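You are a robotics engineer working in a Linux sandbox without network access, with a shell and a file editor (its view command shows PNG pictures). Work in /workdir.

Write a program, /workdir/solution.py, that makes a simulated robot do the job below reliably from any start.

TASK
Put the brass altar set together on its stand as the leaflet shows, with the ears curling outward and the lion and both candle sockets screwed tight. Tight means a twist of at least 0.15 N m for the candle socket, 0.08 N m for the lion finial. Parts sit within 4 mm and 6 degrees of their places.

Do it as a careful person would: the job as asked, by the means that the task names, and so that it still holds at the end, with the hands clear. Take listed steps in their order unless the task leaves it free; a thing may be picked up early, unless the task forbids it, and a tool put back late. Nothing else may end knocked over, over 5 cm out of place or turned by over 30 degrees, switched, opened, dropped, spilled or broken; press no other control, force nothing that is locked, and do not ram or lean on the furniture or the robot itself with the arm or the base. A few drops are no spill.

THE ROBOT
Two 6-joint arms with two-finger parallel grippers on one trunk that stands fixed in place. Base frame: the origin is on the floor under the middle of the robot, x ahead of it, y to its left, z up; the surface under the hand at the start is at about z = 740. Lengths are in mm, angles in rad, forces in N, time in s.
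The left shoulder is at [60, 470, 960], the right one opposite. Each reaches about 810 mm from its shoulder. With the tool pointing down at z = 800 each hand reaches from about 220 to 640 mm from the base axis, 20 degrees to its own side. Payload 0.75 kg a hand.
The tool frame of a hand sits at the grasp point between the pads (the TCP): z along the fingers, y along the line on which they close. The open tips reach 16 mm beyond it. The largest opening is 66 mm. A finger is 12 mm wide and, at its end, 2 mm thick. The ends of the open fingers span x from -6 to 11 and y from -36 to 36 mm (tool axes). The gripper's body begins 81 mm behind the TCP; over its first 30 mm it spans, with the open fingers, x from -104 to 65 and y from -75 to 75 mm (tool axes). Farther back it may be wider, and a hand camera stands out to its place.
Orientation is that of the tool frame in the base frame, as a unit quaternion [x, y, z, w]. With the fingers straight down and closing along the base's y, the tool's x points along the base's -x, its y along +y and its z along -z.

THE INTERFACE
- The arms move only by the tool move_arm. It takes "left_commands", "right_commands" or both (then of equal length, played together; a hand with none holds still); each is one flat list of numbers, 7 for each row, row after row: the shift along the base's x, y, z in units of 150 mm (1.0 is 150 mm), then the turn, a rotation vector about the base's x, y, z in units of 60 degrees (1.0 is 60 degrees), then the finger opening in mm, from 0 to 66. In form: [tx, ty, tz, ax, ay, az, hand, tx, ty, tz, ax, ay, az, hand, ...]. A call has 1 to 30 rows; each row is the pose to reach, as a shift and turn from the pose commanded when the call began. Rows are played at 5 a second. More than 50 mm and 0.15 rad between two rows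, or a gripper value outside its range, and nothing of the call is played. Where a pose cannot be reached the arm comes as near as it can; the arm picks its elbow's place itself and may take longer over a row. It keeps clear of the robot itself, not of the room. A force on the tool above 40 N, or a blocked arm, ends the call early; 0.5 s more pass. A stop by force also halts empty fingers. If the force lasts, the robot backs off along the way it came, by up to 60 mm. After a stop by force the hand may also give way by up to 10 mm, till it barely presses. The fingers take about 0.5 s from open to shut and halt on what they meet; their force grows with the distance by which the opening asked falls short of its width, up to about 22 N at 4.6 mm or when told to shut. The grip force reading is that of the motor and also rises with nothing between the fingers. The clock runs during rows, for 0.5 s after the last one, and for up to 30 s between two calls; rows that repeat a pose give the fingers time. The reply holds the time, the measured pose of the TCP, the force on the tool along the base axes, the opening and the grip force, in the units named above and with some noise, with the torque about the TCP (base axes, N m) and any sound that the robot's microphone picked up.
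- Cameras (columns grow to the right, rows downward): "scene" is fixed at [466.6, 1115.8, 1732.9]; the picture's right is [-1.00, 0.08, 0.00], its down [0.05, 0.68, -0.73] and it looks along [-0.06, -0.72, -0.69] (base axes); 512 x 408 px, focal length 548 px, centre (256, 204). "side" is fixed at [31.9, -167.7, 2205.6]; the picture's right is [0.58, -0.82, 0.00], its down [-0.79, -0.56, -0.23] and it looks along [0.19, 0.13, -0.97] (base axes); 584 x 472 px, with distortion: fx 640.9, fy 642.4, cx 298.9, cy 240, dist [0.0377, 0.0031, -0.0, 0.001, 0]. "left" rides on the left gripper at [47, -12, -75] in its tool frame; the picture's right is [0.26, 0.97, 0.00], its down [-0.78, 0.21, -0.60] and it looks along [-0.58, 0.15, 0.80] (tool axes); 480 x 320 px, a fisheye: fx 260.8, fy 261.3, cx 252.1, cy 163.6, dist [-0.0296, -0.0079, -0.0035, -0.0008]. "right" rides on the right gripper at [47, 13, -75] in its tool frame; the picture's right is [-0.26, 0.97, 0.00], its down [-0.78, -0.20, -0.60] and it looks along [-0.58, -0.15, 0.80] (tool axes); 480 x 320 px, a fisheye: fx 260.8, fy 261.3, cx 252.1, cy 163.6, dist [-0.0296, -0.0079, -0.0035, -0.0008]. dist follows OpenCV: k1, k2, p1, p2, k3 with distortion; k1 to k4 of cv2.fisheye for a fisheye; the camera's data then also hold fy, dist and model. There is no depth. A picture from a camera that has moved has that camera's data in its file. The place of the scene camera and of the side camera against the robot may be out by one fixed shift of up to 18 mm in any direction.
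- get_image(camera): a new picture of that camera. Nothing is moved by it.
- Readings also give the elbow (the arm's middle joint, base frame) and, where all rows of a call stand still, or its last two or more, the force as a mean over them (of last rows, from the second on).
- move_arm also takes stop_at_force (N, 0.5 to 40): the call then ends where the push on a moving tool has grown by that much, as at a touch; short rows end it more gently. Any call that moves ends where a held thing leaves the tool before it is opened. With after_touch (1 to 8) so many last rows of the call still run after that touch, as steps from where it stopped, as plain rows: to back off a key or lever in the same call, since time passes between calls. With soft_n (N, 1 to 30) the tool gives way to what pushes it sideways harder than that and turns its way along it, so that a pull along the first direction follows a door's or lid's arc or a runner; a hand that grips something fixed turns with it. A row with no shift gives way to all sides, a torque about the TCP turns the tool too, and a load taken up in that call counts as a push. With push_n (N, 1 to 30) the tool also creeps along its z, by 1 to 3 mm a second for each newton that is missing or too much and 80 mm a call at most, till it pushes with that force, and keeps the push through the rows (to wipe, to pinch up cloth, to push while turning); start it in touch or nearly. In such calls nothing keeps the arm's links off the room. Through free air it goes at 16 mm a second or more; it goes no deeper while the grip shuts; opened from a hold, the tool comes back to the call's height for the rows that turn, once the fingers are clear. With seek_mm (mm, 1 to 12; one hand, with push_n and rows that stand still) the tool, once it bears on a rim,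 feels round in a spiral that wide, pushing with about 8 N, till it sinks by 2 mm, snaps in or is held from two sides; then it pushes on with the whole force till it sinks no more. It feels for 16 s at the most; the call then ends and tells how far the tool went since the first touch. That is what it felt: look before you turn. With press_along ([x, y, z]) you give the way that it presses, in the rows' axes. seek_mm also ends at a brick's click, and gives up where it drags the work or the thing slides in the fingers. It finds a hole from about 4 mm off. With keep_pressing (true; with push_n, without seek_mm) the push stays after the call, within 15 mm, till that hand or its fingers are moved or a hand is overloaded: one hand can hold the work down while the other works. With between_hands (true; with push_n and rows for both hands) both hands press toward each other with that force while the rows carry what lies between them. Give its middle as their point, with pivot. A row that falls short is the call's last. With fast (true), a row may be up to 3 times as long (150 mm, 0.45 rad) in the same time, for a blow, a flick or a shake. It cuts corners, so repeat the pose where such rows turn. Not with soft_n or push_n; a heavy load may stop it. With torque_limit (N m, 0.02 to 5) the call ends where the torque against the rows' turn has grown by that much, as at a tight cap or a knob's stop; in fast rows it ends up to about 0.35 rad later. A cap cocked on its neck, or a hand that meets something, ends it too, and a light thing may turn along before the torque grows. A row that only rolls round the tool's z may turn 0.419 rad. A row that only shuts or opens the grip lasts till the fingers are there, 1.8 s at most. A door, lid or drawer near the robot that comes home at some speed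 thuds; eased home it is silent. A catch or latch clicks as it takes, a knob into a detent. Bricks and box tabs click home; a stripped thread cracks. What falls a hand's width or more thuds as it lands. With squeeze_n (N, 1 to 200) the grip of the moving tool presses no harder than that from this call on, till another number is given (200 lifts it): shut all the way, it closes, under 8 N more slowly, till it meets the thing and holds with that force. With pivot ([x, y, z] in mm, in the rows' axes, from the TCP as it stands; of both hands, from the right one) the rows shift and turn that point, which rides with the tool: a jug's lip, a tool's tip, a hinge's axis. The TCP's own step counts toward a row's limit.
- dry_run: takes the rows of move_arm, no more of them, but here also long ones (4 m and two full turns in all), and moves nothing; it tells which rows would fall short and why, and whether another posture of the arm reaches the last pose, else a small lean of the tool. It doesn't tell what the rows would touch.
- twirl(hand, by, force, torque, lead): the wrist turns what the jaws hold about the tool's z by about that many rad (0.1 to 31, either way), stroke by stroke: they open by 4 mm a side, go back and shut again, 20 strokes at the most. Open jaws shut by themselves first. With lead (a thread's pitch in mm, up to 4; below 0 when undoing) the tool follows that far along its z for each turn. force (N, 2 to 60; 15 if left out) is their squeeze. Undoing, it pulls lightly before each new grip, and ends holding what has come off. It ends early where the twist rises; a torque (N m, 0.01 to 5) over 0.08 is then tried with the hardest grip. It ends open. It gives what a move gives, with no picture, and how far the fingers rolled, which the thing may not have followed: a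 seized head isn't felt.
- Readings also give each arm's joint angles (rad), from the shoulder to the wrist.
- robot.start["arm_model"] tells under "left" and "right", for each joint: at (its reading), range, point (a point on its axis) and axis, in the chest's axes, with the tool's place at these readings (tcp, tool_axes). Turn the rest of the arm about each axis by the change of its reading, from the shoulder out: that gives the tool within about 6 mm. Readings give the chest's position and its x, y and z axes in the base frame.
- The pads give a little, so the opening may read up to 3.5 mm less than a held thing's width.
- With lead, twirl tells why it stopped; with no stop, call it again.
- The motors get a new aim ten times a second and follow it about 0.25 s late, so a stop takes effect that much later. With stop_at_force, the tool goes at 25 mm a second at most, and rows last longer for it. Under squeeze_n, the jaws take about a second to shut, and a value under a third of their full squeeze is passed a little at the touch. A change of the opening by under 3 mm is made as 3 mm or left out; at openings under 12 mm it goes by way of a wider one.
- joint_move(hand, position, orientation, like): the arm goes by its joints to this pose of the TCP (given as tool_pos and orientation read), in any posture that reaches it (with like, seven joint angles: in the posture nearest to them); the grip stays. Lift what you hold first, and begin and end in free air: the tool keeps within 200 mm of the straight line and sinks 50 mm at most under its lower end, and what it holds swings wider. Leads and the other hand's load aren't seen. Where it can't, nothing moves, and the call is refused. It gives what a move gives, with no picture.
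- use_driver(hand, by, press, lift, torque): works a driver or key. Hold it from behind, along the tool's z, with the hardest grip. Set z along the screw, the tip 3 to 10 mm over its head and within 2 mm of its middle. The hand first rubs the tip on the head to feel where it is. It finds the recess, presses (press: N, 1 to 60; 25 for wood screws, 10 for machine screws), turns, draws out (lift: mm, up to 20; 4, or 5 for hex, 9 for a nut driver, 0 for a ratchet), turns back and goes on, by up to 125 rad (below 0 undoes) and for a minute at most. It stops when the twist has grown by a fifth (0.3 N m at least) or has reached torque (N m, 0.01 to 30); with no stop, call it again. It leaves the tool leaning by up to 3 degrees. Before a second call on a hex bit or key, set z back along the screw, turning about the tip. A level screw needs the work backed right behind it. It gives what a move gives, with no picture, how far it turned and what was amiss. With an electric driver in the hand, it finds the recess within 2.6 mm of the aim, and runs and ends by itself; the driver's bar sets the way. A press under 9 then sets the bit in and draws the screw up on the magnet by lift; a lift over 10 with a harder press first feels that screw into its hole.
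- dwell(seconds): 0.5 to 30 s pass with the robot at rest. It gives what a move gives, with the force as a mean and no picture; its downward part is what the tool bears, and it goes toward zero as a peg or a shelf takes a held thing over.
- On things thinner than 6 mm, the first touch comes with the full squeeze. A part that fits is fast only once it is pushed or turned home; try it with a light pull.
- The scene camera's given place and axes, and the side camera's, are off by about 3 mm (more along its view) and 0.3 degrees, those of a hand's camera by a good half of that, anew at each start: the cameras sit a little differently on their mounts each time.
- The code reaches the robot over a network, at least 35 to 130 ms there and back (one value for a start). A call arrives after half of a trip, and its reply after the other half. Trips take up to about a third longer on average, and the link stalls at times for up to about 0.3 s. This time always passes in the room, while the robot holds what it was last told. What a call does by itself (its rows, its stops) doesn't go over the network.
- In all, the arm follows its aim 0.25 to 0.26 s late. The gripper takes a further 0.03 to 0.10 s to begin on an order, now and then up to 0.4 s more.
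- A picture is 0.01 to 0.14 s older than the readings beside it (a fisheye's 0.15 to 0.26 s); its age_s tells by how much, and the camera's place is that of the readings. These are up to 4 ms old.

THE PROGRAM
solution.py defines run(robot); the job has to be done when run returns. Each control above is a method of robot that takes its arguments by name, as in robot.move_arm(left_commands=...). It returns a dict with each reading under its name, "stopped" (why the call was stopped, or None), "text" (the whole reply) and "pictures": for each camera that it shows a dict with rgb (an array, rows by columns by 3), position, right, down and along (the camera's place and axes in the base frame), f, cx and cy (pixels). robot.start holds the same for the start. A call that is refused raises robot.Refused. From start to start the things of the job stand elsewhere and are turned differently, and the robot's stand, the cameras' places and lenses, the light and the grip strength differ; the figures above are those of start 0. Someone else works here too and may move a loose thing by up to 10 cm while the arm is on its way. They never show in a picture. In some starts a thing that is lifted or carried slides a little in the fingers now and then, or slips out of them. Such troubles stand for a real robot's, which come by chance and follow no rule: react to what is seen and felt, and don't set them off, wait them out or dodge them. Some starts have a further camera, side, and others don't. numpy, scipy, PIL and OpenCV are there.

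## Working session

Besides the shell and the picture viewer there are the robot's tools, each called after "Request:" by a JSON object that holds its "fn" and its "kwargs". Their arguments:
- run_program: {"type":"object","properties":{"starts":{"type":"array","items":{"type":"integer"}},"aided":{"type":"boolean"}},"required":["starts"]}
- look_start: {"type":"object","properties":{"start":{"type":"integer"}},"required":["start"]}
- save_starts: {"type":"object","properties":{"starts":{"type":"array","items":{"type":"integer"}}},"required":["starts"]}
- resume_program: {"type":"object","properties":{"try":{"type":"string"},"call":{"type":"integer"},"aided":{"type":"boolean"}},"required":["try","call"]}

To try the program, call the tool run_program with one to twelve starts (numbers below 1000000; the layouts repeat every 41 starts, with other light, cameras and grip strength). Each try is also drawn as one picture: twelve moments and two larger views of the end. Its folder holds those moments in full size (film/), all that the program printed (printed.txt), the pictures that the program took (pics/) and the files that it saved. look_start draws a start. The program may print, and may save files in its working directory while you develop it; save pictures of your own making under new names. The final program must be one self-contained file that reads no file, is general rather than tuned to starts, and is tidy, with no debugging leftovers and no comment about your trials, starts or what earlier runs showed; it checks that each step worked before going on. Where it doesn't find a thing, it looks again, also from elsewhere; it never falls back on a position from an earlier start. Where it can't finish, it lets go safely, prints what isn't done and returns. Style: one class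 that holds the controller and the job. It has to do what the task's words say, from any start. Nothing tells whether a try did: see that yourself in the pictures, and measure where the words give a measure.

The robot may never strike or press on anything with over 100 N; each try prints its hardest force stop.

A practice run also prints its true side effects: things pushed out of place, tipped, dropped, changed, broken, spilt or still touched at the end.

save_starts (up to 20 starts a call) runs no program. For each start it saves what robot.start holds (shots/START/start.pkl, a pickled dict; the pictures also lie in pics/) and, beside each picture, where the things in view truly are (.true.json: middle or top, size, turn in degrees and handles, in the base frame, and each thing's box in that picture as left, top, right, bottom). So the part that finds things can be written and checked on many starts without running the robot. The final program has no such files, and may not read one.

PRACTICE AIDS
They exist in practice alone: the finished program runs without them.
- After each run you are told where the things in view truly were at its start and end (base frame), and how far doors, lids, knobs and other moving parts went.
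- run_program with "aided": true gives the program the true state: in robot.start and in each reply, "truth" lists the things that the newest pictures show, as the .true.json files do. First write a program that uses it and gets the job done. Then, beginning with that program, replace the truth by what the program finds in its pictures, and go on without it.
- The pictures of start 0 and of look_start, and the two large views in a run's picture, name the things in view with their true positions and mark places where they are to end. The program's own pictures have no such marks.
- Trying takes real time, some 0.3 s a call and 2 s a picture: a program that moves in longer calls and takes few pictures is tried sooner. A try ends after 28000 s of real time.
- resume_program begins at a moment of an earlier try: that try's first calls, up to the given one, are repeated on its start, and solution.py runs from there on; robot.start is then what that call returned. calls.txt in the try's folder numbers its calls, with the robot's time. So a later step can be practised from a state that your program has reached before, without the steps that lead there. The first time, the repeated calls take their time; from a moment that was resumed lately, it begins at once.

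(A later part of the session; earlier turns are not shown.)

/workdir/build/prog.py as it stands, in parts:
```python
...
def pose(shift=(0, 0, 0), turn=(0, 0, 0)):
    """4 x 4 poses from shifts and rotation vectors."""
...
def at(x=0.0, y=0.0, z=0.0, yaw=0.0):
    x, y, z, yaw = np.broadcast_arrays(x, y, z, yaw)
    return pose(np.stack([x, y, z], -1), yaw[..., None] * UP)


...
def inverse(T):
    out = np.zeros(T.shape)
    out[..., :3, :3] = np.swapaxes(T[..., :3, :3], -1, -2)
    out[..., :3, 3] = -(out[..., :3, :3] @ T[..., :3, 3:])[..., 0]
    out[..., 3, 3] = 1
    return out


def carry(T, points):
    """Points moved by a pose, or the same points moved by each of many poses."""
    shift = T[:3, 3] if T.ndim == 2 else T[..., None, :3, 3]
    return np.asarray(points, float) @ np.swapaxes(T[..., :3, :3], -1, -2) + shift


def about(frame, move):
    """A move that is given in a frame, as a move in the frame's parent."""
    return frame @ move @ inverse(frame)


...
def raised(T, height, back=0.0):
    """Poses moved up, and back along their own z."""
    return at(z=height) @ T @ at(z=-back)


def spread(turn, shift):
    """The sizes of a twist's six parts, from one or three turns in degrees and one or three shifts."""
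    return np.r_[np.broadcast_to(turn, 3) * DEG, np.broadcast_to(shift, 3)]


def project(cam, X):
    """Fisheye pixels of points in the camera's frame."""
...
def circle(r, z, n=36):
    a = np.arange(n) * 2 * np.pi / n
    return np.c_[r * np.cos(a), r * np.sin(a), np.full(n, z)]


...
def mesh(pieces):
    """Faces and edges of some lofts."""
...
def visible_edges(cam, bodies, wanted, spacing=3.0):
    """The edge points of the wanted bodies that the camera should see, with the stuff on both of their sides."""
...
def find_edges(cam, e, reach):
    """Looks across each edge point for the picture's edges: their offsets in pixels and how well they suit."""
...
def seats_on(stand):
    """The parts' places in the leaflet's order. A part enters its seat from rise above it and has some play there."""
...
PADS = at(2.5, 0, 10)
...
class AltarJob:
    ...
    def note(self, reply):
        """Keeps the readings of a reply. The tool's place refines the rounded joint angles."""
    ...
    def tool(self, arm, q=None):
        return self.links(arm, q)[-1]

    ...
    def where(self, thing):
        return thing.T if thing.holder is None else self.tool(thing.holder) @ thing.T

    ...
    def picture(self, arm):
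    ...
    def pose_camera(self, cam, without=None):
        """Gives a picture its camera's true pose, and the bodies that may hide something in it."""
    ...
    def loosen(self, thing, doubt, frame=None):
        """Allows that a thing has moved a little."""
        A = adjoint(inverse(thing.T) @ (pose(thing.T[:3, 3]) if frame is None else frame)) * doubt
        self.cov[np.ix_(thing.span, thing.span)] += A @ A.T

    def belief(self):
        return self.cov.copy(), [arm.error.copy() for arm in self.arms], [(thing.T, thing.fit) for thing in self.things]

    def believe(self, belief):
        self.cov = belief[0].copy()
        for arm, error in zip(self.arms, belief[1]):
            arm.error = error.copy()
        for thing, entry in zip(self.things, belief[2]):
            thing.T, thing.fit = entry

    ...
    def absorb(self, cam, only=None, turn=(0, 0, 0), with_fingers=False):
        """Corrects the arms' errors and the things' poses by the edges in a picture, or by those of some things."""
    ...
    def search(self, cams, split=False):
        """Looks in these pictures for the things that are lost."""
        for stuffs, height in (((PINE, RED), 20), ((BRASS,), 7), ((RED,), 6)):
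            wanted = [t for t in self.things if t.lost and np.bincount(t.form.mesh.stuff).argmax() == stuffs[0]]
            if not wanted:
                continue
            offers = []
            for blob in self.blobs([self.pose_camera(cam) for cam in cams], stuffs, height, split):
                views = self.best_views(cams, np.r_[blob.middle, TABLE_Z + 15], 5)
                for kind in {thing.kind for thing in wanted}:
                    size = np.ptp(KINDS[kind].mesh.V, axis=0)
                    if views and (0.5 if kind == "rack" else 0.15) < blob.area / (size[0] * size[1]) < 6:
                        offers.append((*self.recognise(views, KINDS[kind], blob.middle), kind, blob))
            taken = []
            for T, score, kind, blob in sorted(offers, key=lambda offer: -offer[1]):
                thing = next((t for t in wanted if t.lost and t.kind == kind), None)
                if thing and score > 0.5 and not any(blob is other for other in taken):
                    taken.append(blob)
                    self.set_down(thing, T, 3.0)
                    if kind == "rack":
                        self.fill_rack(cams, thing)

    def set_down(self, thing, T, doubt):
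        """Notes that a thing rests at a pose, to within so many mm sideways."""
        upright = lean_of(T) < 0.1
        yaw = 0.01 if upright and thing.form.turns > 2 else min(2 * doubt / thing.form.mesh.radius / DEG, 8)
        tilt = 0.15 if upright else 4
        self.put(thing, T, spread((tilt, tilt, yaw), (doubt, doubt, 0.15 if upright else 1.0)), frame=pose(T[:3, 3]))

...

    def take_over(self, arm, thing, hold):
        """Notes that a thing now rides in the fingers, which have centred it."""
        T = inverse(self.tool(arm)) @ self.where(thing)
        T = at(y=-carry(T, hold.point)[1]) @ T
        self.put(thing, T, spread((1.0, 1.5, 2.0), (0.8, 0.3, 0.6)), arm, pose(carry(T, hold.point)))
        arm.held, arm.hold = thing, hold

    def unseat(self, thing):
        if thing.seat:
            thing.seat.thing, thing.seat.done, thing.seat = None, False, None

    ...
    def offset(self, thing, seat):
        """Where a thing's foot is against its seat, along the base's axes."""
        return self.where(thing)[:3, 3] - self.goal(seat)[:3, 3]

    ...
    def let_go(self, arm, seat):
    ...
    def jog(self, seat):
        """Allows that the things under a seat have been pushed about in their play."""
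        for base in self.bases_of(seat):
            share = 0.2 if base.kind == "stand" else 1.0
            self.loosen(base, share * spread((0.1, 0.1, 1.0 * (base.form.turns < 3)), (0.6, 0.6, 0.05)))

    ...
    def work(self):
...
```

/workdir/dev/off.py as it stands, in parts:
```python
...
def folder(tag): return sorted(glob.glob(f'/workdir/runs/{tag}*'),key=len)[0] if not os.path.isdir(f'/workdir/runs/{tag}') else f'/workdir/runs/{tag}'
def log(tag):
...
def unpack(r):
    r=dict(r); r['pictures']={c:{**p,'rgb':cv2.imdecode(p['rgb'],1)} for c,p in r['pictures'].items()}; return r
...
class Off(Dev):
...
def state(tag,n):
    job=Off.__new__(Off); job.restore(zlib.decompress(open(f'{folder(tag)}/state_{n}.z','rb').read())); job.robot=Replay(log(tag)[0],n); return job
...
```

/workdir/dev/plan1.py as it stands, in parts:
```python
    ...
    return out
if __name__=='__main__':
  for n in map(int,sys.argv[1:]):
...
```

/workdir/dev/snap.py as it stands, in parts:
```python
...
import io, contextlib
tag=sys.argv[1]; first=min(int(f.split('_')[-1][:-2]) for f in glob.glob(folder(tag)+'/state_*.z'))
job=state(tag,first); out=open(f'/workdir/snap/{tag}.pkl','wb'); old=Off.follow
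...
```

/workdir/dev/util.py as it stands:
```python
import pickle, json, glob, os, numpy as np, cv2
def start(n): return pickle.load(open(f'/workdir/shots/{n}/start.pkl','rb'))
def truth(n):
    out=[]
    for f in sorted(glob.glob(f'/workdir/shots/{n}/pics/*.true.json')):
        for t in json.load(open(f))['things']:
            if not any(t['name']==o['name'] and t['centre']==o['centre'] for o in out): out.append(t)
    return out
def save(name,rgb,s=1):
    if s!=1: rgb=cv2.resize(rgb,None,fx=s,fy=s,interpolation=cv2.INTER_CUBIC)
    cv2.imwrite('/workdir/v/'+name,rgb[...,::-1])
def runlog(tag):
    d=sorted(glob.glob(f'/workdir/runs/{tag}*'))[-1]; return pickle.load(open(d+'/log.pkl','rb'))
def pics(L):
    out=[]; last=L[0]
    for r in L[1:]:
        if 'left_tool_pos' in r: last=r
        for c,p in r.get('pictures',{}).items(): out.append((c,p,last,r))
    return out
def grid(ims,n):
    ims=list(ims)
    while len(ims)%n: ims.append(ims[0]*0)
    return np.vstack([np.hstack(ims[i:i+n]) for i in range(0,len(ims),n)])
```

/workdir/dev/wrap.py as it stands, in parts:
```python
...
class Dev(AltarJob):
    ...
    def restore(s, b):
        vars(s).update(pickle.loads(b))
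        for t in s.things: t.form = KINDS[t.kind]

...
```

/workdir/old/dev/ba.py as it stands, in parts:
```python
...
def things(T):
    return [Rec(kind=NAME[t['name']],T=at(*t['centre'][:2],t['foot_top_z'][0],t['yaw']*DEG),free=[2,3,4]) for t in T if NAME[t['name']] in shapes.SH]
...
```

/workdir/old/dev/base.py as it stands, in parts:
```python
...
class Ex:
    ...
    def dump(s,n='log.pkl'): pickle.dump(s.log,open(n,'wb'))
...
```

View /workdir/start0/pics/000_scene.png

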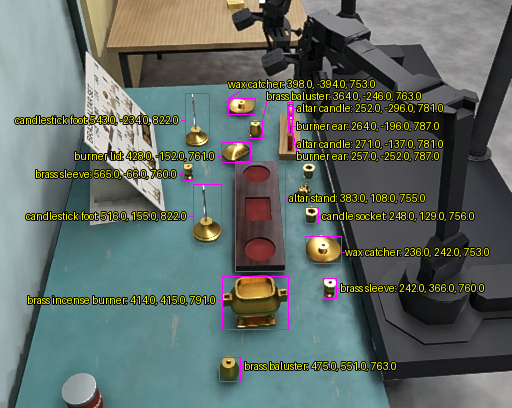

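```bash
cd /workdir && cut -c1-150 runs/021_start2/printed.txt | grep -v "turned\|stopped: \|\] gap\|stroke" | sed -n '/^== 754/,$p' | head -120; for s in 0 3 4 6 7; do echo "--- $s"; grep -h "shifted\|Trying\|Error" runs/021_start$s/printed.txt | cut -c1-130; done
```

```text
== 754 t=1609 cpu=62 candle
[754] leg candle right cost 0.14 pitch 15.0 width 16 
[756] near candle 0.59 moved [-0.   -0.15 -0.   -0.06  0.13  0.03]
[758] at 0.58 off [ 0.07  0.1   0.24 -0.63  1.63  0.53]
[769] view 0.55 0.82 232.0 cos 0.31 changed [-0.24 -0.55  0.55]
[771] hover [-0.29  0.01  4.45] lean 0.9
[773] entered off [ 0.36  0.86  0.11 -0.71 -0.08 15.86] F [4.9  6.63 3.25] fit 0.5
[775] down off [ 0.13  0.88  0.02 -2.02  0.97  3.52] F [0.94 1.06 8.91] fit 0.5
[778] left off [ 0.04  0.84 -0.16 -0.95  0.38  3.09] F [-6.22 -6.88 -3.75] fit 0.7
== 778 t=1651 cpu=64 candle
[778] leg candle left cost 0.15 pitch 15.0 width 16 
[781] near candle 0.62 moved [-0.04 -0.02 -0.   -0.   -0.23 -0.  ]
[783] at 0.55 off [-0.02  0.29 -0.07 -0.63 -1.34  0.47]
[790] shifted candle 0.36 0.54 [ 0.33 -2.63  2.94  0.91  0.15  0.79]
[794] view 0.51 0.75 252.0 cos 0.31 changed [-0.72  0.59 -0.02]
[796] hover [-0.52 -0.25  2.82] lean 0.5
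[798] shifted candle 0.23 0.38 [ -0.69 -10.    -1.31   1.56   0.28  -0.77]
[798] entered off [ 3.64 -9.62  1.82  6.16  3.02 14.59] F [ 0.86 -0.78  8.1 ] fit 0.38
[800] down off [ 0.74 -1.5  -0.    4.64  2.49  5.19] F [-2.02  2.82  5.72] fit 0.38
[803] left off [ 0.38 -0.19  0.32  5.92  2.39  6.86] F [-1.06  0.11 -3.48] fit 0.76
== 803 t=1703 cpu=66 candle
[803] leg candle left cost 0.01 pitch 0.0 width 16 
[805] near candle 0.78 moved [ 0.16  0.13 -0.09  0.3   0.16  0.27]
[807] at 0.62 off [ 0.33 -0.09 -0.66 -0.57 -0.78 -1.58]
[817] view 0.51 0.86 232.0 cos 0.14 changed [ 0.16 -0.23 -2.15]
[819] hover [ 2.16 -0.01  4.14] lean 0.6
[821] hover [ 1.3  -1.31  4.7 ] lean 0.5
[823] hover [ 0.77 -0.02  4.11] lean 0.9
[825] entered off [ 0.75 -1.79 -0.39  2.57  0.44 24.7 ] F [ 2.18 -1.43 12.34] fit 0.5
[831] view 0.51 0.72 322.0 cos 0.2 changed [-0.54  0.22 -0.08]
[833] hover [ 0.58 -0.54  4.51] lean 0.4
[835] entered off [ 0.34 -0.78 -0.54  3.65  0.56 24.81] F [ 0.79 -1.38 17.7 ] fit 0.52
[842] view 0.47 0.82 253.0 cos 0.53 changed [-0.19  0.11 -0.41]
[844] hover [ 1.8  -1.03  4.51] lean 0.3
[846] hover [ 0.35 -0.57  4.62] lean 0.4
[848] entered off [ 0.65 -1.39 -0.54  4.03  0.68 24.67] F [ 1.52 -0.97 17.42] fit 0.43
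[855] view 0.45 0.85 227.0 cos 0.21 changed [-0.84  0.77 -0.75]
[857] hover [ 0.6  -0.56  3.72] lean 0.4
[859] shifted candle 0.41 0.6 [ 0.48 -0.13 -0.08 -1.82  0.65  5.66]
[859] entered off [ 0.02 -1.96  0.16  7.19  2.04 18.81] F [ 0.24 -1.59 16.58] fit 0.6
Trying again: the candle doesn't go in.
== 861 t=1784 cpu=72 candle
[861] leg candle left cost 0.0 pitch 10.0 width 16 
[869] view 0.62 0.74 238.0 cos 0.24 changed [-2.22  1.59  0.64]
[871] hover [-0.79  1.68  2.59] lean 1.1
[873] hover [ 0.69 -0.7   2.67] lean 2.0
[875] hover [-0.75  2.47  3.43] lean 1.6
[877] hover [ 0.96 -2.41  1.42] lean 1.5
[879] hover [-1.73  1.43  2.73] lean 2.1
[881] shifted candle 0.44 0.56 [-0.76 -4.37 -2.35  0.1   0.07  1.08]
[881] hover [ 3.21 -1.99  1.05] lean 4.2
[883] entered off [ 0.11 -0.26  0.33  2.49  1.41 20.91] F [-4.19  2.41  6.66] fit 0.57
[888] view 0.55 0.87 235.0 cos 0.47 changed [-1.2   1.27  0.96]
[890] hover [-0.64  0.04  2.77] lean 0.7
[892] entered off [ 0.89 -3.09  0.21  5.12  0.55 21.41] F [ 0.56 -1.44 15.  ] fit 0.55
[898] view 0.58 0.79 309.0 cos -0.12 changed [-0.61  0.43  0.44]
[900] hover [-0.93  0.73  2.31] lean 1.4
[902] entered off [ 1.08 -2.97  0.02  3.35  0.44 21.49] F [ 2.63 -2.78  8.48] fit 0.54
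[908] view 0.55 0.8 237.0 cos 0.39 changed [-1.35  1.36  1.27]
[910] hover [-0.28  1.25  2.58] lean 1.3
[912] shifted candle 0.43 0.53 [ 0.66 -2.95  0.49 -0.22  0.28  1.98]
[912] entered off [ 0.9  -4.48 -0.49  5.43  1.3  20.53] F [ 3.18 -2.16  9.27] fit 0.53
Trying again: the candle doesn't go in.
== 914 t=1875 cpu=79 candle
[914] leg candle left cost 0.0 pitch 10.0 width 16 
[921] view 0.59 0.81 229.0 cos 0.27 changed [-1.68  1.5   1.93]
[923] hover [-0.14  0.82  4.97] lean 1.1
[925] shifted candle 0.33 0.48 [-0.47 -6.68  0.41 -0.75  0.51  1.26]
[925] entered off [ 2.96 -6.3  -0.34  5.41  3.79 12.82] F [ 3.37 -2.95  4.14] fit 0.48
[927] down off [ 0.84 -1.41  0.1   4.48  3.7   5.52] F [-1.87  3.22  4.83] fit 0.48
[930] left off [ 0.13 -0.33  0.22  5.68  2.84  7.06] F [-0.91 -0.05 -3.39] fit 0.78
== 930 t=1909 cpu=81 candle
[930] leg candle left cost 0.01 pitch 0.0 width 16 
[932] near candle 0.76 moved [ 0.15 -0.03 -0.02 -0.11  0.02  0.6 ]
[934] at 0.63 off [ 0.28 -0.26 -0.25 -0.19 -0.16  0.3 ]
[943] view 0.45 0.86 236.0 cos 0.24 changed [-0.57  0.51 -0.35]
[945] hover [-0.28 -0.77  4.05] lean 0.6
[947] entered off [-0.1   0.07 -0.12  0.07  0.22 14.22] F [ 0.57 -1.59  7.97] fit 0.42
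[949] down off [ 0.3  -0.74  0.3   1.87  0.72  4.11] F [ 0.9  -0.78 12.73] fit 0.42
[952] left off [ 0.08 -0.76  0.12  0.55  0.15  3.65] F [-0.12  0.39 -3.47] fit 0.77
== 952 t=1946 cpu=83 candle
[952] leg candle left cost 0.01 pitch 0.0 width 16 
[954] near candle 0.74 moved [ 0.01  0.09  0.06 -0.09  0.07  0.27]
[956] at 0.57 off [ 0.1  -0.2   0.2   0.58 -0.4  -0.28]
[965] view 0.35 0.8 239.0 cos 0.37 changed [ 0.33 -0.25 -0.32]
[967] hover [0.67 0.15 1.34] lean 0.5
[969] entered off [-0.04  0.12 -0.09 -0.34 -0.01 14.04] F [ 1.28 -0.64  8.05] fit 0.36
[971] down off [ 0.18 -0.33  0.11  0.17  0.73  3.94] F [ 0.48  0.05 12.5 ] fit 0.36
[974] left off [ 0.31 -0.52  0.08  0.08  0.17  4.18] F [-3.51  3.06 -3.46] fit 0.66
== 974 t=1982 cpu=85 candle
[974] leg candle left cost 0.01 pitch 0.0 width 16 
[976] near candle 0.74 moved [ 0.07  0.05 -0.01 -0.29  0.01  0.35]
[978] at 0.57 off [-0.01  0.04  0.13  0.79 -0.09  0.15]
[987] view 0.41 0.88 225.0 cos 0.34 changed [-0.18  0.12 -1.35]
[989] hover [ 0.87 -0.84  4.55] lean 0.4
[991] entered off [ 0.75 -1.69 -0.05  2.85  1.18 25.54] F [ 1.27 -0.78 17.8 ] fit 0.36
[996] view 0.41 0.86 294.0 cos 0.15 changed [-0.66  0.21 -0.76]
[998] hover [-0.07  0.63  4.84] lean 1.0
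[1000] entered off [ 0.78 -1.75  0.21  2.95  1.46 25.37] F [ 0.36 -1.04 18.27] fit 0.36
[1005] view 0.41 0.77 248.0 cos 0.53 changed [-0.14  0.09 -0.54]
[1007] hover [0.15 0.61 4.7 ] lean 0.8
[1009] entered off [ 0.62 -1.36 -0.    2.47  1.6  25.49] F [ 1.36 -0.84 17.69] fit 0.38
[1014] view 0.4 0.77 273.0 cos 0.47 changed [-0.15  0.09 -0.57]
[1016] hover [ 0.66 -0.68  4.41] lean 0.4
[1018] entered off [ 0.55 -0.69 -0.19  1.59  1.61 24.91] F [ 1.31 -0.06 17.9 ] fit 0.36
Trying again: the candle doesn't go in.
== 1020 t=2046 cpu=91 candle
[1020] leg candle left cost 0.0 pitch 1.0 width 16 
[1027] view 0.36 0.85 243.0 cos 0.26 changed [-0.76  0.5  -0.43]
[1029] hover [ 0.72 -0.31  4.13] lean 0.3
[1031] entered off [ 0.21  0.49  0.05  1.69  1.35 24.88] F [ 1.8  -0.56 17.32] fit 0.39
[1036] view 0.4 0.77 358.0 cos 0.14 changed [-0.06  0.12 -0.09]
[1038] hover [0.3  0.55 2.83] lean 0.8
[1040] entered off [-0.02  0.17 -0.17  0.46 -0.45 13.47] F [ 2.18 -2.    8.13] fit 0.35
[1043] down off [ 0.26 -0.56  0.02  1.91  0.07  3.53] F [ 0.48 -1.03 13.34] fit 0.35
[1046] left off [ 0.36 -0.63 -0.12  0.89  0.26  3.63] F [-0.01  0.11 -3.27] fit 0.73
== 1046 t=2094 cpu=93 candle
[1046] leg candle left cost 0.01 pitch 0.0 width 16 
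[1048] near candle 0.74 moved [ 0.03  0.02  0.05 -0.15 -0.03  0.36]
[1050] at 0.59 off [-0.01 -0.03 -0.21  0.32 -0.9   0.48]
--- 0
Trying again: the right hand was stopped short.
[176] shifted lid 0.26 0.54 [-0.31  6.12  1.67 -5.31  0.05  8.98]
[184] shifted lid 0.32 0.62 [-2.05  6.   -1.61 -7.21  0.07  7.03]
[186] shifted lid 0.42 0.54 [  1.47 -13.45   1.77  13.57   0.48 -10.06]
Trying again: no hand can bring the lion to its place.
Trying again: no hand can bring the lion to its place.
Trying again: no hand can bring the lion to its place.
--- 3
[79] shifted ear 0.58 0.7 [ 0.8  -5.28  0.72 -2.24  0.53  2.41]
[87] shifted ear 0.57 0.72 [-1.14 -3.78  1.14 -1.18 -0.05  1.17]
[106] shifted ear 0.57 0.68 [-0.08 -6.2   0.43 -2.34  0.75  2.84]
[108] shifted ear 0.24 0.56 [-2.38  5.95 -1.01  2.49 -0.45 -4.13]
[129] shifted ear 0.5 0.68 [-1.94  3.78 -2.58 -2.96 -0.42  6.27]
[136] shifted ear 0.16 0.4 [ 2.13 -2.55  3.79  0.96 -0.53 -6.3 ]
[142] shifted ear 0.39 0.49 [ 0.44 -1.44  2.71 -0.06 -0.37  2.96]
[144] shifted ear 0.38 0.53 [-0.13  1.66  1.37 -0.64 -0.47 -4.03]
[146] shifted ear 0.24 0.5 [-1.75  3.13 -1.48 -2.14 -0.58  9.57]
[160] shifted ear 0.36 0.53 [ 0.   -0.    3.28 -2.85  3.98 -0.  ]
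[164] shifted ear 0.59 0.79 [-0.88 -0.76  0.22 -7.5  -0.48  6.46]
Trying again: the lid is no longer where it was.
[210] shifted lid 0.27 0.63 [ 1.12  8.24  3.63 -3.6  -1.01  4.95]
Trying again: the right hand was stopped short.
[244] shifted lid 0.39 0.56 [-1.09 -2.58 -3.51 -5.48 -0.4  -0.39]
[246] shifted lid 0.42 0.63 [-0.45  2.58  2.83  5.46  0.16  0.24]
[248] shifted lid 0.33 0.5 [  2.85 -11.21  -0.32  -3.48  -0.6    3.55]
[250] shifted lid 0.39 0.56 [ 0.2   5.2   1.19  4.14  1.13 -2.12]
[252] shifted lid 0.08 0.47 [  0.2  -15.84   0.14  -3.94  -0.02   7.81]
[254] shifted lid 0.2 0.69 [-2.42 20.74  1.   -1.37 -0.51 -8.5 ]
Trying again: no hand can bring the lion to its place.
Trying again: no hand can bring the lion to its place.
--- 4
[98] shifted ear 0.66 0.81 [ 0.    0.   -3.4   0.21 -0.54  0.  ]
Trying again: the left arm was stopped on its way.
Trying again: the left arm was stopped on its way.
Trying again: no hand can bring the sleeve to its place.
Trying again: no hand can bring the sleeve to its place.
--- 6
[76] shifted ear 0.67 0.84 [-2.28 -7.   -1.42  0.45  0.15  1.32]
[154] shifted lid 0.38 0.51 [-0.15 -3.55  0.42  3.9   0.26  4.88]
[158] shifted lid 0.34 0.45 [-0.87 -3.86 -2.31  2.09  0.81  4.18]
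[171] shifted lid 0.35 0.51 [-0.75  9.86  0.7  -8.08  0.14 -4.53]
Trying again: no hand can bring the lion to its place.
Trying again: no hand can bring the lion to its place.
Trying again: no hand can bring the lion to its place.
Trying again: no hand can bring the lion to its place.
--- 7
Trying again: the left arm was stopped on its way.
Trying again: the left arm was stopped on its way.
[94] shifted ear 0.17 0.32 [ 0.43 -4.96  0.06  4.34 -0.23 -2.39]
[98] shifted ear 0.36 0.58 [-1.22 12.09  0.7   0.71  0.56  3.98]
[100] shifted ear 0.08 0.43 [ 0.   -8.41  2.94 -2.74  0.76 -2.25]
[104] shifted ear 0.23 0.35 [ 2.3  -1.54  1.05 -0.49  0.86 -2.29]
[106] shifted ear 0.02 0.37 [-1.54 -0.58 -4.39  1.    0.15 -1.77]
[108] shifted ear 0.49 0.63 [-0.22 -6.99 -2.86 -6.06  0.01  1.06]
[133] shifted ear 0.44 0.69 [ 0.53  1.33  2.78 -1.87  0.88  7.72]
[203] shifted lid 0.4 0.6 [ 2.39 -0.47  2.71  2.82  0.34  2.96]
[207] shifted lid 0.43 0.56 [ 1.36  1.28 -1.75  0.21  0.24  0.05]
Trying again: the left arm was stopped on its way.
Trying again: no hand can bring the lion to its place.
```

```bash
cd /workdir && rm -rf snap/* && cp build/prog.py old/prog021b.py && diff -q build/prog.py old/prog021.py; cat > dev/events.py <<'EOF'
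"""Replays a run with the code that made it (build/prog.py) and records the events that matter for perception."""
from off import *
import io, contextlib
tag=sys.argv[1]; first=min(int(f.split('_')[-1][:-2]) for f in glob.glob(folder(tag)+'/state_*.z'))
job=state(tag,first); ev=[]
def idx(L,x): return None if x is None else next((i for i,y in enumerate(L) if y is x),None)
def hook(name,fn):
    old=getattr(Off,name)
    def new(s,*a,**k):
        ev.append((name,s.robot.count)+fn(s,*a,**k)); return old(s,*a,**k)
    setattr(Off,name,new)
hook('note',lambda s,r:())
hook('look',lambda s,arm,thing=None,reach=None,also=():(idx(s.arms,arm),idx(s.things,thing),reach,[c.call for c in also],sys._getframe(2).f_code.co_name,sys._getframe(2).f_lineno))
hook('take_over',lambda s,arm,thing,hold:(idx(s.arms,arm),idx(s.things,thing),hold))
hook('let_go',lambda s,arm,seat:(idx(s.arms,arm),idx(s.seats,seat)))
hook('place',lambda s,arm,seat:(idx(s.arms,arm),idx(s.seats,seat)))
hook('unseat',lambda s,t:(idx(s.things,t),))
hook('set_down',lambda s,t,T,d:(idx(s.things,t),T,d))
old=Off.stroke
def stroke(s,arm,thing,*a):
    out=old(s,arm,thing,*a); ev.append(('stroke',s.robot.count,idx(s.things,thing),out[0])); return out
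Off.stroke=stroke
with contextlib.redirect_stdout(io.StringIO()):
    try: job.work()
    except Exception as e: print(repr(e),file=sys.stderr)
pickle.dump((first,ev),open(f'/workdir/snap/{tag}.ev','wb'))
print(tag,job.robot.count,len(ev))
EOF
cd dev && export OMP_NUM_THREADS=1 && time (echo 0 2 3 4 6 7 | tr ' ' '\n' | xargs -P2 -I{} python events.py 021_start{})
```

```text
021_start0 194 174
021_start3 262 251
021_start2 1098 1174
021_start4 640 673
021_start6 184 162
021_start7 228 215
real	2m30.326s
user	4m39.132s
sys	0m3.057s
```

```bash
cd /workdir && cat > dev/passive.py <<'EOF'
"""Feeds the logged pictures and events of a run to the present perception code (no motion)."""
from off import *
class Stub:
    Refused=RuntimeError; clock=0
    def __init__(s,calls): s.calls=calls; s.count=0
    def get_image(s,camera): return unpack(s.calls[s.count][2])
def drive(tag,cls=Off,upto=10**9,on_look=None):
    first,ev=pickle.load(open(f'/workdir/snap/{tag}.ev','rb')); calls=log(tag)[0]
    job=cls.__new__(cls); job.restore(zlib.decompress(open(f'{folder(tag)}/state_{first}.z','rb').read())); job.robot=Stub(calls)
    job.seats=seats_on(job.things[0]); cams={}; job.target=None
    if hasattr(job,'upgrade'): job.upgrade()
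    for e in ev:
        name,n=e[:2]; job.robot.count=n
        if n>upto: break
        if name=='note': job.note(calls[n][2])
        elif name=='look':
            a,t,reach,also,fn,line=e[2:]; job.robot.count=n+1
            cams[n+1]=on_look(job,job.arms[a],None if t is None else job.things[t],reach,[cams[c] for c in also],fn,line)
            for k in [k for k in cams if k<n-30]: del cams[k]
        elif name=='take_over':
            arm,t=job.arms[e[2]],job.things[e[3]]
            if t.lost: t.lost=False
            giver=t.holder; job.take_over(arm,t,e[4])
            if giver: giver.held=None
        elif name=='place': job.target=None if e[3] is None else job.seats[e[3]]
        elif name=='let_go':
            job.fingers=lambda *a,**k:None
            seat=job.seats[e[3]] if e[3] is not None else Rec(base=None)
            job.let_go(job.arms[e[2]],seat); job.target=None
            if e[3] is not None: seat.done=True
        elif name=='unseat': job.unseat(job.things[e[2]])
        elif name=='set_down': job.set_down(job.things[e[2]],e[3],e[4])
        elif name=='stroke':
            thing,angle=job.things[e[2]],e[3]; seat=thing.seat
            if thing.form.turns<3: thing.T=about(pose(thing.T[:3,3]),at(yaw=-angle))@thing.T
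            thing.T=raised(thing.T,-angle/(2*np.pi)*(job.offset(thing,seat)[2]>0))
            job.loosen(thing,spread((0.3,0.3,8*(thing.form.turns<3)),(0.6,0.6,0.3))); job.jog(seat)
    return job
EOF
cat > dev/p1.py <<'EOF'
from passive import *
def odds(job,cam,thing,lenient=0.6):
    job.pose_camera(cam,thing)
    e=visible_edges(cam,[(thing.form.mesh,inverse(cam.T)@job.where(thing))]+cam.bodies,[0],2.0)
    if e is None or len(e.x)<10: return (np.nan,)*2+(0,)
    find_edges(cam,e,8)
    near=(e.scores*np.exp(-0.5*(e.offsets/0.9)**2)).max(1)
    chance=e.scores.sum(1)*0.9*2.5/16
    return near.mean(), np.log((near+0.08)/(chance+0.08)).mean(), len(near)
rows=[]
def on_look(job,arm,thing,reach,also,fn,line):
    cam=job.picture(arm); job.absorb(cam,[o for o in job.things if o is not thing])
    if thing is None or thing.lost: return cam
    frame=PADS if thing.holder else pose(thing.T[:3,3]); carrier=job.tool(thing.holder) if thing.holder else np.eye(4)
    if job.robot.count==50 and tag.endswith('2'): thing.T=at(z=6)@thing.T
    before=job.belief(); out=[]
    for d in (4,0):
        job.believe(before)
        if d: thing.T=inverse(carrier)@(at(z=d) if thing.holder else at(x=d*.7,y=d*.7))@carrier@thing.T
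        job.loosen(thing,0.05*reach,frame); job.absorb(cam,[thing])
        out+=[thing.fit or np.nan,*odds(job,cam,thing)]
    view='own' if thing.holder is arm else 'side' if thing.holder else 'rest'
    rows.append((job.robot.count,thing.kind,view,fn,*out))
    return cam
tag='021_start'+sys.argv[1]
drive(tag,on_look=on_look,upto=800)
pickle.dump(rows,open(f'/workdir/snap/p1_{sys.argv[1]}.pkl','wb'))
EOF
cat > dev/p1s.py <<'EOF'
import pickle,glob,numpy as np
np.set_printoptions(precision=2,suppress=True,linewidth=200)
R=[(f[-5],)+r for f in sorted(glob.glob('/workdir/snap/p1_*.pkl')) for r in pickle.load(open(f,'rb'))]
for view in('own','side','rest'):
  for k in 'burner ear lid lion foot baluster catcher sleeve socket candle'.split():
    X=np.array([r[5:] for r in R if r[2]==k and r[3]==view],float)
    if len(X)==0: continue
    p=lambda c,q:np.nanpercentile(X[:,c],q)
    print(f'{view:4s} {k:8s} n={len(X):3d} fit',p(4,[0,10,50]),'|',p(0,[50,90,100]),' sup',p(5,[0,10,50]),'|',p(1,[50,90,100]),' odds',p(6,[0,10,50]),'|',p(2,[50,90,100]))
EOF
cd dev && export OMP_NUM_THREADS=1 && time (echo 2 4 0 3 6 7 | tr ' ' '\n' | xargs -P2 -I{} python p1.py {}) && python p1s.py
```

```text
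own  burner   n= 34 fit [0.36 0.39 0.68] | [0.33 0.75 0.8 ]  sup [0.2  0.29 0.33] | [0.17 0.28 0.33]  odds [0.23 0.58 0.65] | [0.09 0.49 0.68]
own  ear      n= 93 fit [0.2  0.51 0.69] | [0.55 0.76 0.81]  sup [0.2  0.23 0.34] | [0.24 0.39 0.48]  odds [0.26 0.34 0.51] | [0.29 0.57 0.83]
own  lid      n= 50 fit [0.47 0.51 0.73] | [0.68 0.75 0.88]  sup [0.22 0.27 0.45] | [0.35 0.41 0.57]  odds [0.42 0.55 0.88] | [0.68 0.82 1.04]
own  lion     n= 11 fit [0.41 0.43 0.53] | [0.28 0.48 0.49]  sup [0.19 0.21 0.24] | [0.13 0.23 0.23]  odds [0.29 0.34 0.37] | [-0.    0.2   0.27]
own  foot     n= 21 fit [0.77 0.8  0.87] | [0.89 0.92 0.94]  sup [0.29 0.32 0.36] | [0.33 0.35 0.36]  odds [0.54 0.55 0.61] | [0.55 0.66 0.75]
own  baluster n= 20 fit [0.37 0.39 0.68] | [0.47 0.85 0.89]  sup [0.38 0.38 0.51] | [0.34 0.57 0.62]  odds [0.84 0.87 1.08] | [0.81 1.16 1.29]
own  catcher  n= 22 fit [0.78 0.79 0.83] | [0.81 0.87 0.91]  sup [0.36 0.37 0.52] | [0.41 0.53 0.57]  odds [0.69 0.7  0.99] | [0.83 1.04 1.1 ]
own  sleeve   n= 13 fit [0.5  0.57 0.66] | [0.61 0.83 0.88]  sup [0.31 0.38 0.41] | [0.26 0.43 0.5 ]  odds [0.67 0.79 0.92] | [0.57 0.86 0.97]
own  socket   n=  8 fit [0.72 0.73 0.81] | [0.34 0.74 0.93]  sup [0.38 0.39 0.43] | [0.14 0.35 0.36]  odds [0.88 0.89 0.95] | [-0.03  0.63  0.79]
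own  candle   n=  8 fit [0.23 0.3  0.45] | [0.37 0.42 0.46]  sup [0.2 0.3 0.4] | [0.34 0.39 0.4 ]  odds [0.41 0.62 0.82] | [0.6  0.85 0.86]
side burner   n= 19 fit [0.35 0.42 0.48] | [0.48 0.55 0.56]  sup [0.22 0.25 0.29] | [0.25 0.27 0.28]  odds [0.32 0.36 0.5 ] | [0.36 0.42 0.43]
side ear      n= 46 fit [0.17 0.35 0.56] | [0.57 0.73 0.83]  sup [0.21 0.33 0.45] | [0.41 0.5  0.54]  odds [0.17 0.54 0.76] | [0.66 0.94 1.12]
side lid      n= 27 fit [0.21 0.25 0.34] | [0.19 0.35 0.44]  sup [0.2  0.23 0.25] | [0.18 0.24 0.33]  odds [0.29 0.31 0.41] | [0.24 0.41 0.67]
side lion     n=  6 fit [0.65 0.66 0.71] | [0.47 0.61 0.61]  sup [0.25 0.26 0.28] | [0.17 0.19 0.2 ]  odds [0.38 0.41 0.47] | [0.07 0.11 0.12]
side foot     n= 11 fit [0.33 0.34 0.45] | [0.51 0.56 0.62]  sup [0.24 0.25 0.27] | [0.23 0.25 0.25]  odds [0.29 0.3  0.35] | [0.28 0.31 0.34]
side baluster n= 11 fit [0.75 0.77 0.78] | [0.72 0.76 0.77]  sup [0.59 0.6  0.63] | [0.49 0.54 0.55]  odds [0.96 1.02 1.06] | [0.79 0.94 0.99]
side catcher  n= 11 fit [0.42 0.51 0.57] | [0.06 0.55 0.56]  sup [0.26 0.26 0.31] | [0.22 0.29 0.29]  odds [0.3  0.31 0.38] | [0.12 0.44 0.44]
side sleeve   n=  6 fit [0.6  0.61 0.67] | [0.34 0.44 0.49]  sup [0.47 0.49 0.54] | [0.25 0.32 0.36]  odds [0.94 0.95 1.02] | [0.22 0.47 0.66]
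side socket   n=  4 fit [0.65 0.67 0.72] | [0.56 0.69 0.71]  sup [0.53 0.55 0.62] | [0.38 0.5  0.5 ]  odds [0.96 1.02 1.15] | [0.55 0.94 0.97]
side candle   n=  4 fit [0.7  0.72 0.77] | [0.8  0.83 0.84]  sup [0.61 0.62 0.65] | [0.62 0.63 0.63]  odds [1.14 1.16 1.19] | [1.06 1.09 1.1 ]
rest burner   n= 18 fit [0.44 0.74 0.84] | [0.53 0.88 0.9 ]  sup [0.29 0.31 0.38] | [0.23 0.4  0.49]  odds [0.55 0.61 0.7 ] | [0.2  0.69 0.87]
rest ear      n= 42 fit [0.31 0.6  0.78] | [0.57 0.91 0.96]  sup [0.16 0.23 0.4 ] | [0.21 0.44 0.63]  odds [0.08 0.29 0.67] | [0.19 0.72 0.94]
rest lid      n= 22 fit [0.   0.63 0.79] | [0.72 0.86 0.91]  sup [0.   0.3  0.49] | [0.41 0.62 0.73]  odds [0.   0.69 0.99] | [0.76 1.13 1.3 ]
rest lion     n= 42 fit [0.42 0.48 0.58] | [0.35 0.65 0.81]  sup [0.17 0.22 0.27] | [0.14 0.3  0.33]  odds [0.23 0.31 0.42] | [-0.02  0.44  0.47]
rest foot     n= 12 fit [0.8  0.81 0.84] | [0.82 0.89 0.94]  sup [0.32 0.36 0.4 ] | [0.29 0.42 0.43]  odds [0.64 0.64 0.7 ] | [0.46 0.63 0.66]
rest baluster n= 12 fit [0.41 0.81 0.84] | [0.63 0.88 0.91]  sup [0.33 0.45 0.48] | [0.32 0.45 0.45]  odds [0.87 0.94 1.04] | [0.63 0.93 1.04]
rest catcher  n= 12 fit [0.71 0.78 0.83] | [0.84 0.87 0.87]  sup [0.41 0.54 0.59] | [0.45 0.63 0.66]  odds [0.86 1.05 1.2 ] | [0.89 1.2  1.25]
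rest sleeve   n=  9 fit [0.66 0.75 0.84] | [0.8  0.85 0.87]  sup [0.23 0.27 0.48] | [0.34 0.42 0.46]  odds [0.59 0.62 1.  ] | [0.63 0.81 0.83]
rest socket   n= 25 fit [0.05 0.63 0.8 ] | [0.29 0.89 0.91]  sup [0.28 0.32 0.42] | [0.14 0.4  0.48]  odds [0.66 0.78 0.95] | [-0.06  0.85  0.97]
rest candle   n=  5 fit [0.55 0.56 0.59] | [0.54 0.65 0.71]  sup [0.49 0.51 0.53] | [0.29 0.39 0.43]  odds [0.86 0.91 1.07] | [0.41 0.69 0.78]
real	1m24.982s
user	2m34.618s
sys	0m0.701s
```

```bash
cd /workdir/dev && cat > p1l.py <<'EOF'
import pickle,glob,numpy as np,sys
for s in sys.argv[2:]:
    print('--',s)
    for r in pickle.load(open(f'/workdir/snap/p1_{s}.pkl','rb')):
        if r[1] in sys.argv[1].split(','): print(r[0],r[1],r[2],r[3],'fit %.2f sup %.2f odds %.2f n %d'%r[8:12],'| wrong %.2f %.2f %.2f'%r[4:7])
EOF
python p1l.py ear 3 7
```

```text
-- 3
67 ear rest reach_for fit 0.78 sup 0.40 odds 0.74 n 118 | wrong 0.57 0.26 0.35
71 ear rest reach_for fit 0.64 sup 0.40 odds 0.78 n 205 | wrong 0.13 0.07 -0.24
76 ear own pick fit 0.56 sup 0.38 odds 0.58 n 182 | wrong 0.52 0.36 0.55
79 ear own align fit 0.58 sup 0.30 odds 0.36 n 182 | wrong 0.52 0.16 0.05
81 ear own align fit 0.59 sup 0.34 odds 0.39 n 180 | wrong 0.47 0.20 0.11
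83 ear side align fit 0.68 sup 0.54 odds 0.94 n 94 | wrong 0.72 0.53 0.90
85 ear side align fit 0.59 sup 0.50 odds 0.90 n 93 | wrong 0.58 0.45 0.77
87 ear own align fit 0.56 sup 0.32 odds 0.39 n 183 | wrong 0.44 0.18 0.05
89 ear side align fit 0.65 sup 0.51 odds 0.89 n 97 | wrong 0.66 0.51 0.86
91 ear own align fit 0.60 sup 0.33 odds 0.39 n 183 | wrong 0.49 0.17 0.02
93 ear side align fit 0.55 sup 0.49 odds 0.90 n 97 | wrong 0.61 0.45 0.78
95 ear own align fit 0.59 sup 0.35 odds 0.44 n 182 | wrong 0.49 0.20 0.13
97 ear own place fit 0.59 sup 0.33 odds 0.39 n 183 | wrong 0.49 0.20 0.11
99 ear own align fit 0.61 sup 0.35 odds 0.44 n 181 | wrong 0.51 0.21 0.17
100 ear own align fit 0.60 sup 0.34 odds 0.44 n 181 | wrong 0.51 0.21 0.16
102 ear side align fit 0.57 sup 0.59 odds 1.16 n 105 | wrong 0.60 0.54 1.12
104 ear side align fit 0.62 sup 0.60 odds 1.19 n 103 | wrong 0.61 0.52 1.06
106 ear own align fit 0.60 sup 0.32 odds 0.43 n 182 | wrong 0.51 0.19 0.05
108 ear side align fit 0.53 sup 0.58 odds 1.17 n 101 | wrong 0.61 0.52 1.09
110 ear own align fit 0.68 sup 0.33 odds 0.42 n 181 | wrong 0.54 0.19 0.06
112 ear own place fit 0.61 sup 0.34 odds 0.42 n 181 | wrong 0.52 0.22 0.17
118 ear rest place fit 0.78 sup 0.32 odds 0.47 n 119 | wrong 0.91 0.44 0.75
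121 ear rest reach_for fit 0.81 sup 0.49 odds 0.75 n 138 | wrong 0.77 0.32 0.42
123 ear rest reach_for fit 0.60 sup 0.36 odds 0.56 n 281 | wrong 0.28 0.15 -0.01
127 ear own pick fit 0.74 sup 0.35 odds 0.51 n 275 | wrong 0.64 0.30 0.40
129 ear own align fit 0.53 sup 0.24 odds 0.39 n 279 | wrong 0.40 0.20 0.27
131 ear own align fit 0.51 sup 0.22 odds 0.34 n 279 | wrong 0.31 0.18 0.24
134 ear side align fit 0.28 sup 0.35 odds 0.57 n 127 | wrong 0.32 0.34 0.57
136 ear side align fit 0.28 sup 0.33 odds 0.50 n 127 | wrong 0.37 0.31 0.44
138 ear own align fit 0.45 sup 0.21 odds 0.29 n 279 | wrong 0.25 0.17 0.18
140 ear side align fit 0.35 sup 0.36 odds 0.54 n 127 | wrong 0.36 0.29 0.35
142 ear own align fit 0.39 sup 0.21 odds 0.31 n 279 | wrong 0.26 0.17 0.21
144 ear side align fit 0.44 sup 0.41 odds 0.67 n 132 | wrong 0.45 0.37 0.57
146 ear own align fit 0.48 sup 0.22 odds 0.32 n 278 | wrong 0.25 0.17 0.18
148 ear own place fit 0.45 sup 0.22 odds 0.36 n 263 | wrong 0.25 0.17 0.21
154 ear rest place fit nan sup 0.16 odds 0.19 n 178 | wrong nan 0.15 0.14
157 ear rest reach_for fit 0.68 sup 0.38 odds 0.50 n 106 | wrong 0.19 0.19 -0.14
160 ear rest reach_for fit 0.31 sup 0.20 odds 0.08 n 282 | wrong 0.05 0.06 -0.26
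164 ear own pick fit 0.56 sup 0.28 odds 0.32 n 198 | wrong 0.44 0.24 0.26
166 ear own align fit 0.68 sup 0.29 odds 0.36 n 194 | wrong 0.64 0.27 0.32
168 ear own align fit 0.67 sup 0.29 odds 0.38 n 193 | wrong 0.62 0.26 0.26
172 ear side align fit 0.34 sup 0.21 odds 0.17 n 157 | wrong 0.25 0.15 0.03
174 ear side align fit 0.36 sup 0.24 odds 0.17 n 162 | wrong 0.27 0.18 0.03
176 ear own place fit 0.61 sup 0.25 odds 0.26 n 190 | wrong 0.60 0.24 0.27
183 ear rest place fit 0.92 sup 0.45 odds 0.75 n 144 | wrong 0.93 0.43 0.73
-- 7
80 ear rest reach_for fit 0.82 sup 0.47 odds 0.75 n 107 | wrong 0.43 0.18 -0.04
82 ear rest reach_for fit 0.72 sup 0.35 odds 0.57 n 241 | wrong 0.02 0.06 -0.25
87 ear own pick fit 0.78 sup 0.35 odds 0.57 n 257 | wrong 0.71 0.33 0.52
89 ear own align fit 0.72 sup 0.27 odds 0.45 n 258 | wrong 0.28 0.18 0.21
91 ear own align fit 0.76 sup 0.26 odds 0.42 n 257 | wrong 0.37 0.18 0.15
94 ear side align fit 0.17 sup 0.33 odds 0.54 n 121 | wrong 0.31 0.31 0.50
96 ear side align fit 0.46 sup 0.42 odds 0.66 n 111 | wrong 0.50 0.39 0.61
98 ear own align fit 0.78 sup 0.26 odds 0.40 n 247 | wrong 0.44 0.17 0.10
100 ear side align fit 0.37 sup 0.38 odds 0.62 n 119 | wrong 0.37 0.33 0.52
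102 ear own align fit 0.78 sup 0.23 odds 0.34 n 258 | wrong 0.41 0.16 0.18
104 ear side align fit 0.23 sup 0.37 odds 0.54 n 120 | wrong 0.36 0.40 0.59
106 ear own align fit 0.69 sup 0.26 odds 0.36 n 261 | wrong 0.43 0.18 0.17
108 ear own place fit 0.72 sup 0.28 odds 0.45 n 241 | wrong 0.40 0.18 0.14
114 ear rest place fit 0.66 sup 0.26 odds 0.34 n 102 | wrong 0.74 0.26 0.34
117 ear rest reach_for fit 0.84 sup 0.48 odds 0.75 n 149 | wrong 0.85 0.35 0.48
119 ear rest reach_for fit 0.59 sup 0.38 odds 0.48 n 255 | wrong 0.16 0.11 -0.33
124 ear own pick fit 0.75 sup 0.39 odds 0.66 n 179 | wrong 0.67 0.37 0.52
127 ear own align fit 0.69 sup 0.42 odds 0.70 n 177 | wrong 0.67 0.38 0.58
130 ear own align fit 0.65 sup 0.39 odds 0.62 n 180 | wrong 0.65 0.32 0.43
133 ear side align fit 0.62 sup 0.52 odds 0.89 n 126 | wrong 0.59 0.45 0.71
135 ear side align fit 0.65 sup 0.54 odds 0.95 n 126 | wrong 0.61 0.48 0.80
137 ear own align fit 0.75 sup 0.46 odds 0.74 n 182 | wrong 0.69 0.38 0.53
139 ear own place fit 0.69 sup 0.43 odds 0.65 n 178 | wrong 0.69 0.37 0.49
141 ear own align fit 0.72 sup 0.47 odds 0.72 n 182 | wrong 0.65 0.39 0.52
143 ear own align fit 0.72 sup 0.47 odds 0.73 n 181 | wrong 0.69 0.40 0.57
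145 ear side align fit 0.64 sup 0.59 odds 1.11 n 147 | wrong 0.63 0.48 0.92
147 ear side align fit 0.63 sup 0.55 odds 1.14 n 146 | wrong 0.59 0.49 1.00
149 ear own align fit 0.75 sup 0.46 odds 0.72 n 180 | wrong 0.68 0.38 0.53
151 ear side align fit 0.60 sup 0.56 odds 1.15 n 144 | wrong 0.58 0.47 0.97
153 ear own place fit 0.74 sup 0.46 odds 0.65 n 165 | wrong 0.69 0.37 0.45
159 ear rest place fit 0.93 sup 0.46 odds 0.63 n 156 | wrong 0.94 0.49 0.65
162 ear rest reach_for fit 0.76 sup 0.43 odds 0.68 n 109 | wrong 0.32 0.15 -0.17
164 ear rest reach_for fit 0.66 sup 0.38 odds 0.56 n 239 | wrong 0.06 0.07 -0.22
168 ear own pick fit 0.64 sup 0.34 odds 0.55 n 262 | wrong 0.58 0.32 0.49
170 ear own align fit 0.61 sup 0.26 odds 0.45 n 250 | wrong 0.28 0.18 0.21
172 ear own align fit 0.70 sup 0.27 odds 0.50 n 255 | wrong 0.46 0.19 0.20
174 ear side align fit 0.46 sup 0.46 odds 0.72 n 103 | wrong 0.51 0.46 0.75
176 ear side align fit 0.55 sup 0.46 odds 0.71 n 103 | wrong 0.53 0.40 0.62
178 ear own align fit 0.70 sup 0.26 odds 0.43 n 253 | wrong 0.34 0.16 0.15
180 ear side align fit 0.49 sup 0.47 odds 0.77 n 104 | wrong 0.53 0.43 0.68
182 ear own place fit 0.68 sup 0.27 odds 0.42 n 238 | wrong 0.40 0.17 0.14
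187 ear rest place fit nan sup 0.23 odds 0.29 n 111 | wrong nan 0.19 0.16
```

```bash
cd /workdir/dev && cat > p2.py <<'EOF'
"""p2.py START calls...: zoomed overlays of the passive replay (no shifting)."""
from passive import *
want=[int(a) for a in sys.argv[2:]]; ims=[]
def crop(job,cam,thing,n,size=420):
    p=unpack(job.robot.calls[n][2])['pictures'][cam.arm.hand]
    uv=project(cam,carry(inverse(cam.T)@job.where(thing),thing.form.mesh.V)); c=(uv.min(0)+uv.max(0))/2; h=max(np.ptp(uv,axis=0).max()*0.62,45); s=size/(2*h)
    M=np.array([[s,0,size/2-s*c[0]],[0,s,size/2-s*c[1]]]); im=cv2.warpAffine(np.array(p['rgb']),M,(size,size),flags=cv2.INTER_CUBIC)
    job.pose_camera(cam); e=visible_edges(cam,cam.bodies,range(len(cam.bodies)),2.5 if s<3 else 1.8)
    for u,b in zip(e.uv@M[:,:2].T+M[:,2],e.body): cv2.circle(im,(int(u[0]*4),int(u[1]*4)),3,(0,255,0) if b<4 else (255,0,255),-1,shift=2)
    cv2.putText(im,f'{n} {thing.kind}',(5,18),0,.6,(255,255,0),2); return im
def on_look(job,arm,thing,reach,also,fn,line):
    cam=job.picture(arm); job.absorb(cam,[o for o in job.things if o is not thing])
    if thing is None or thing.lost: return cam
    frame=PADS if thing.holder else pose(thing.T[:3,3])
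    if job.robot.count==50 and tag.endswith('2'): thing.T=at(z=6)@thing.T
    job.loosen(thing,0.05*reach,frame); job.absorb(cam,[thing])
    if job.robot.count in want: ims.append(crop(job,cam,thing,job.robot.count))
    return cam
if __name__=='__main__':
    tag='021_start'+sys.argv[1]
    drive(tag,on_look=on_look,upto=max(want)); save('a.png',grid(ims,4))
EOF
python p2.py 3 71 76 79 83 112 118 123 127 131 134 148 154
```

```text
(no output)
```

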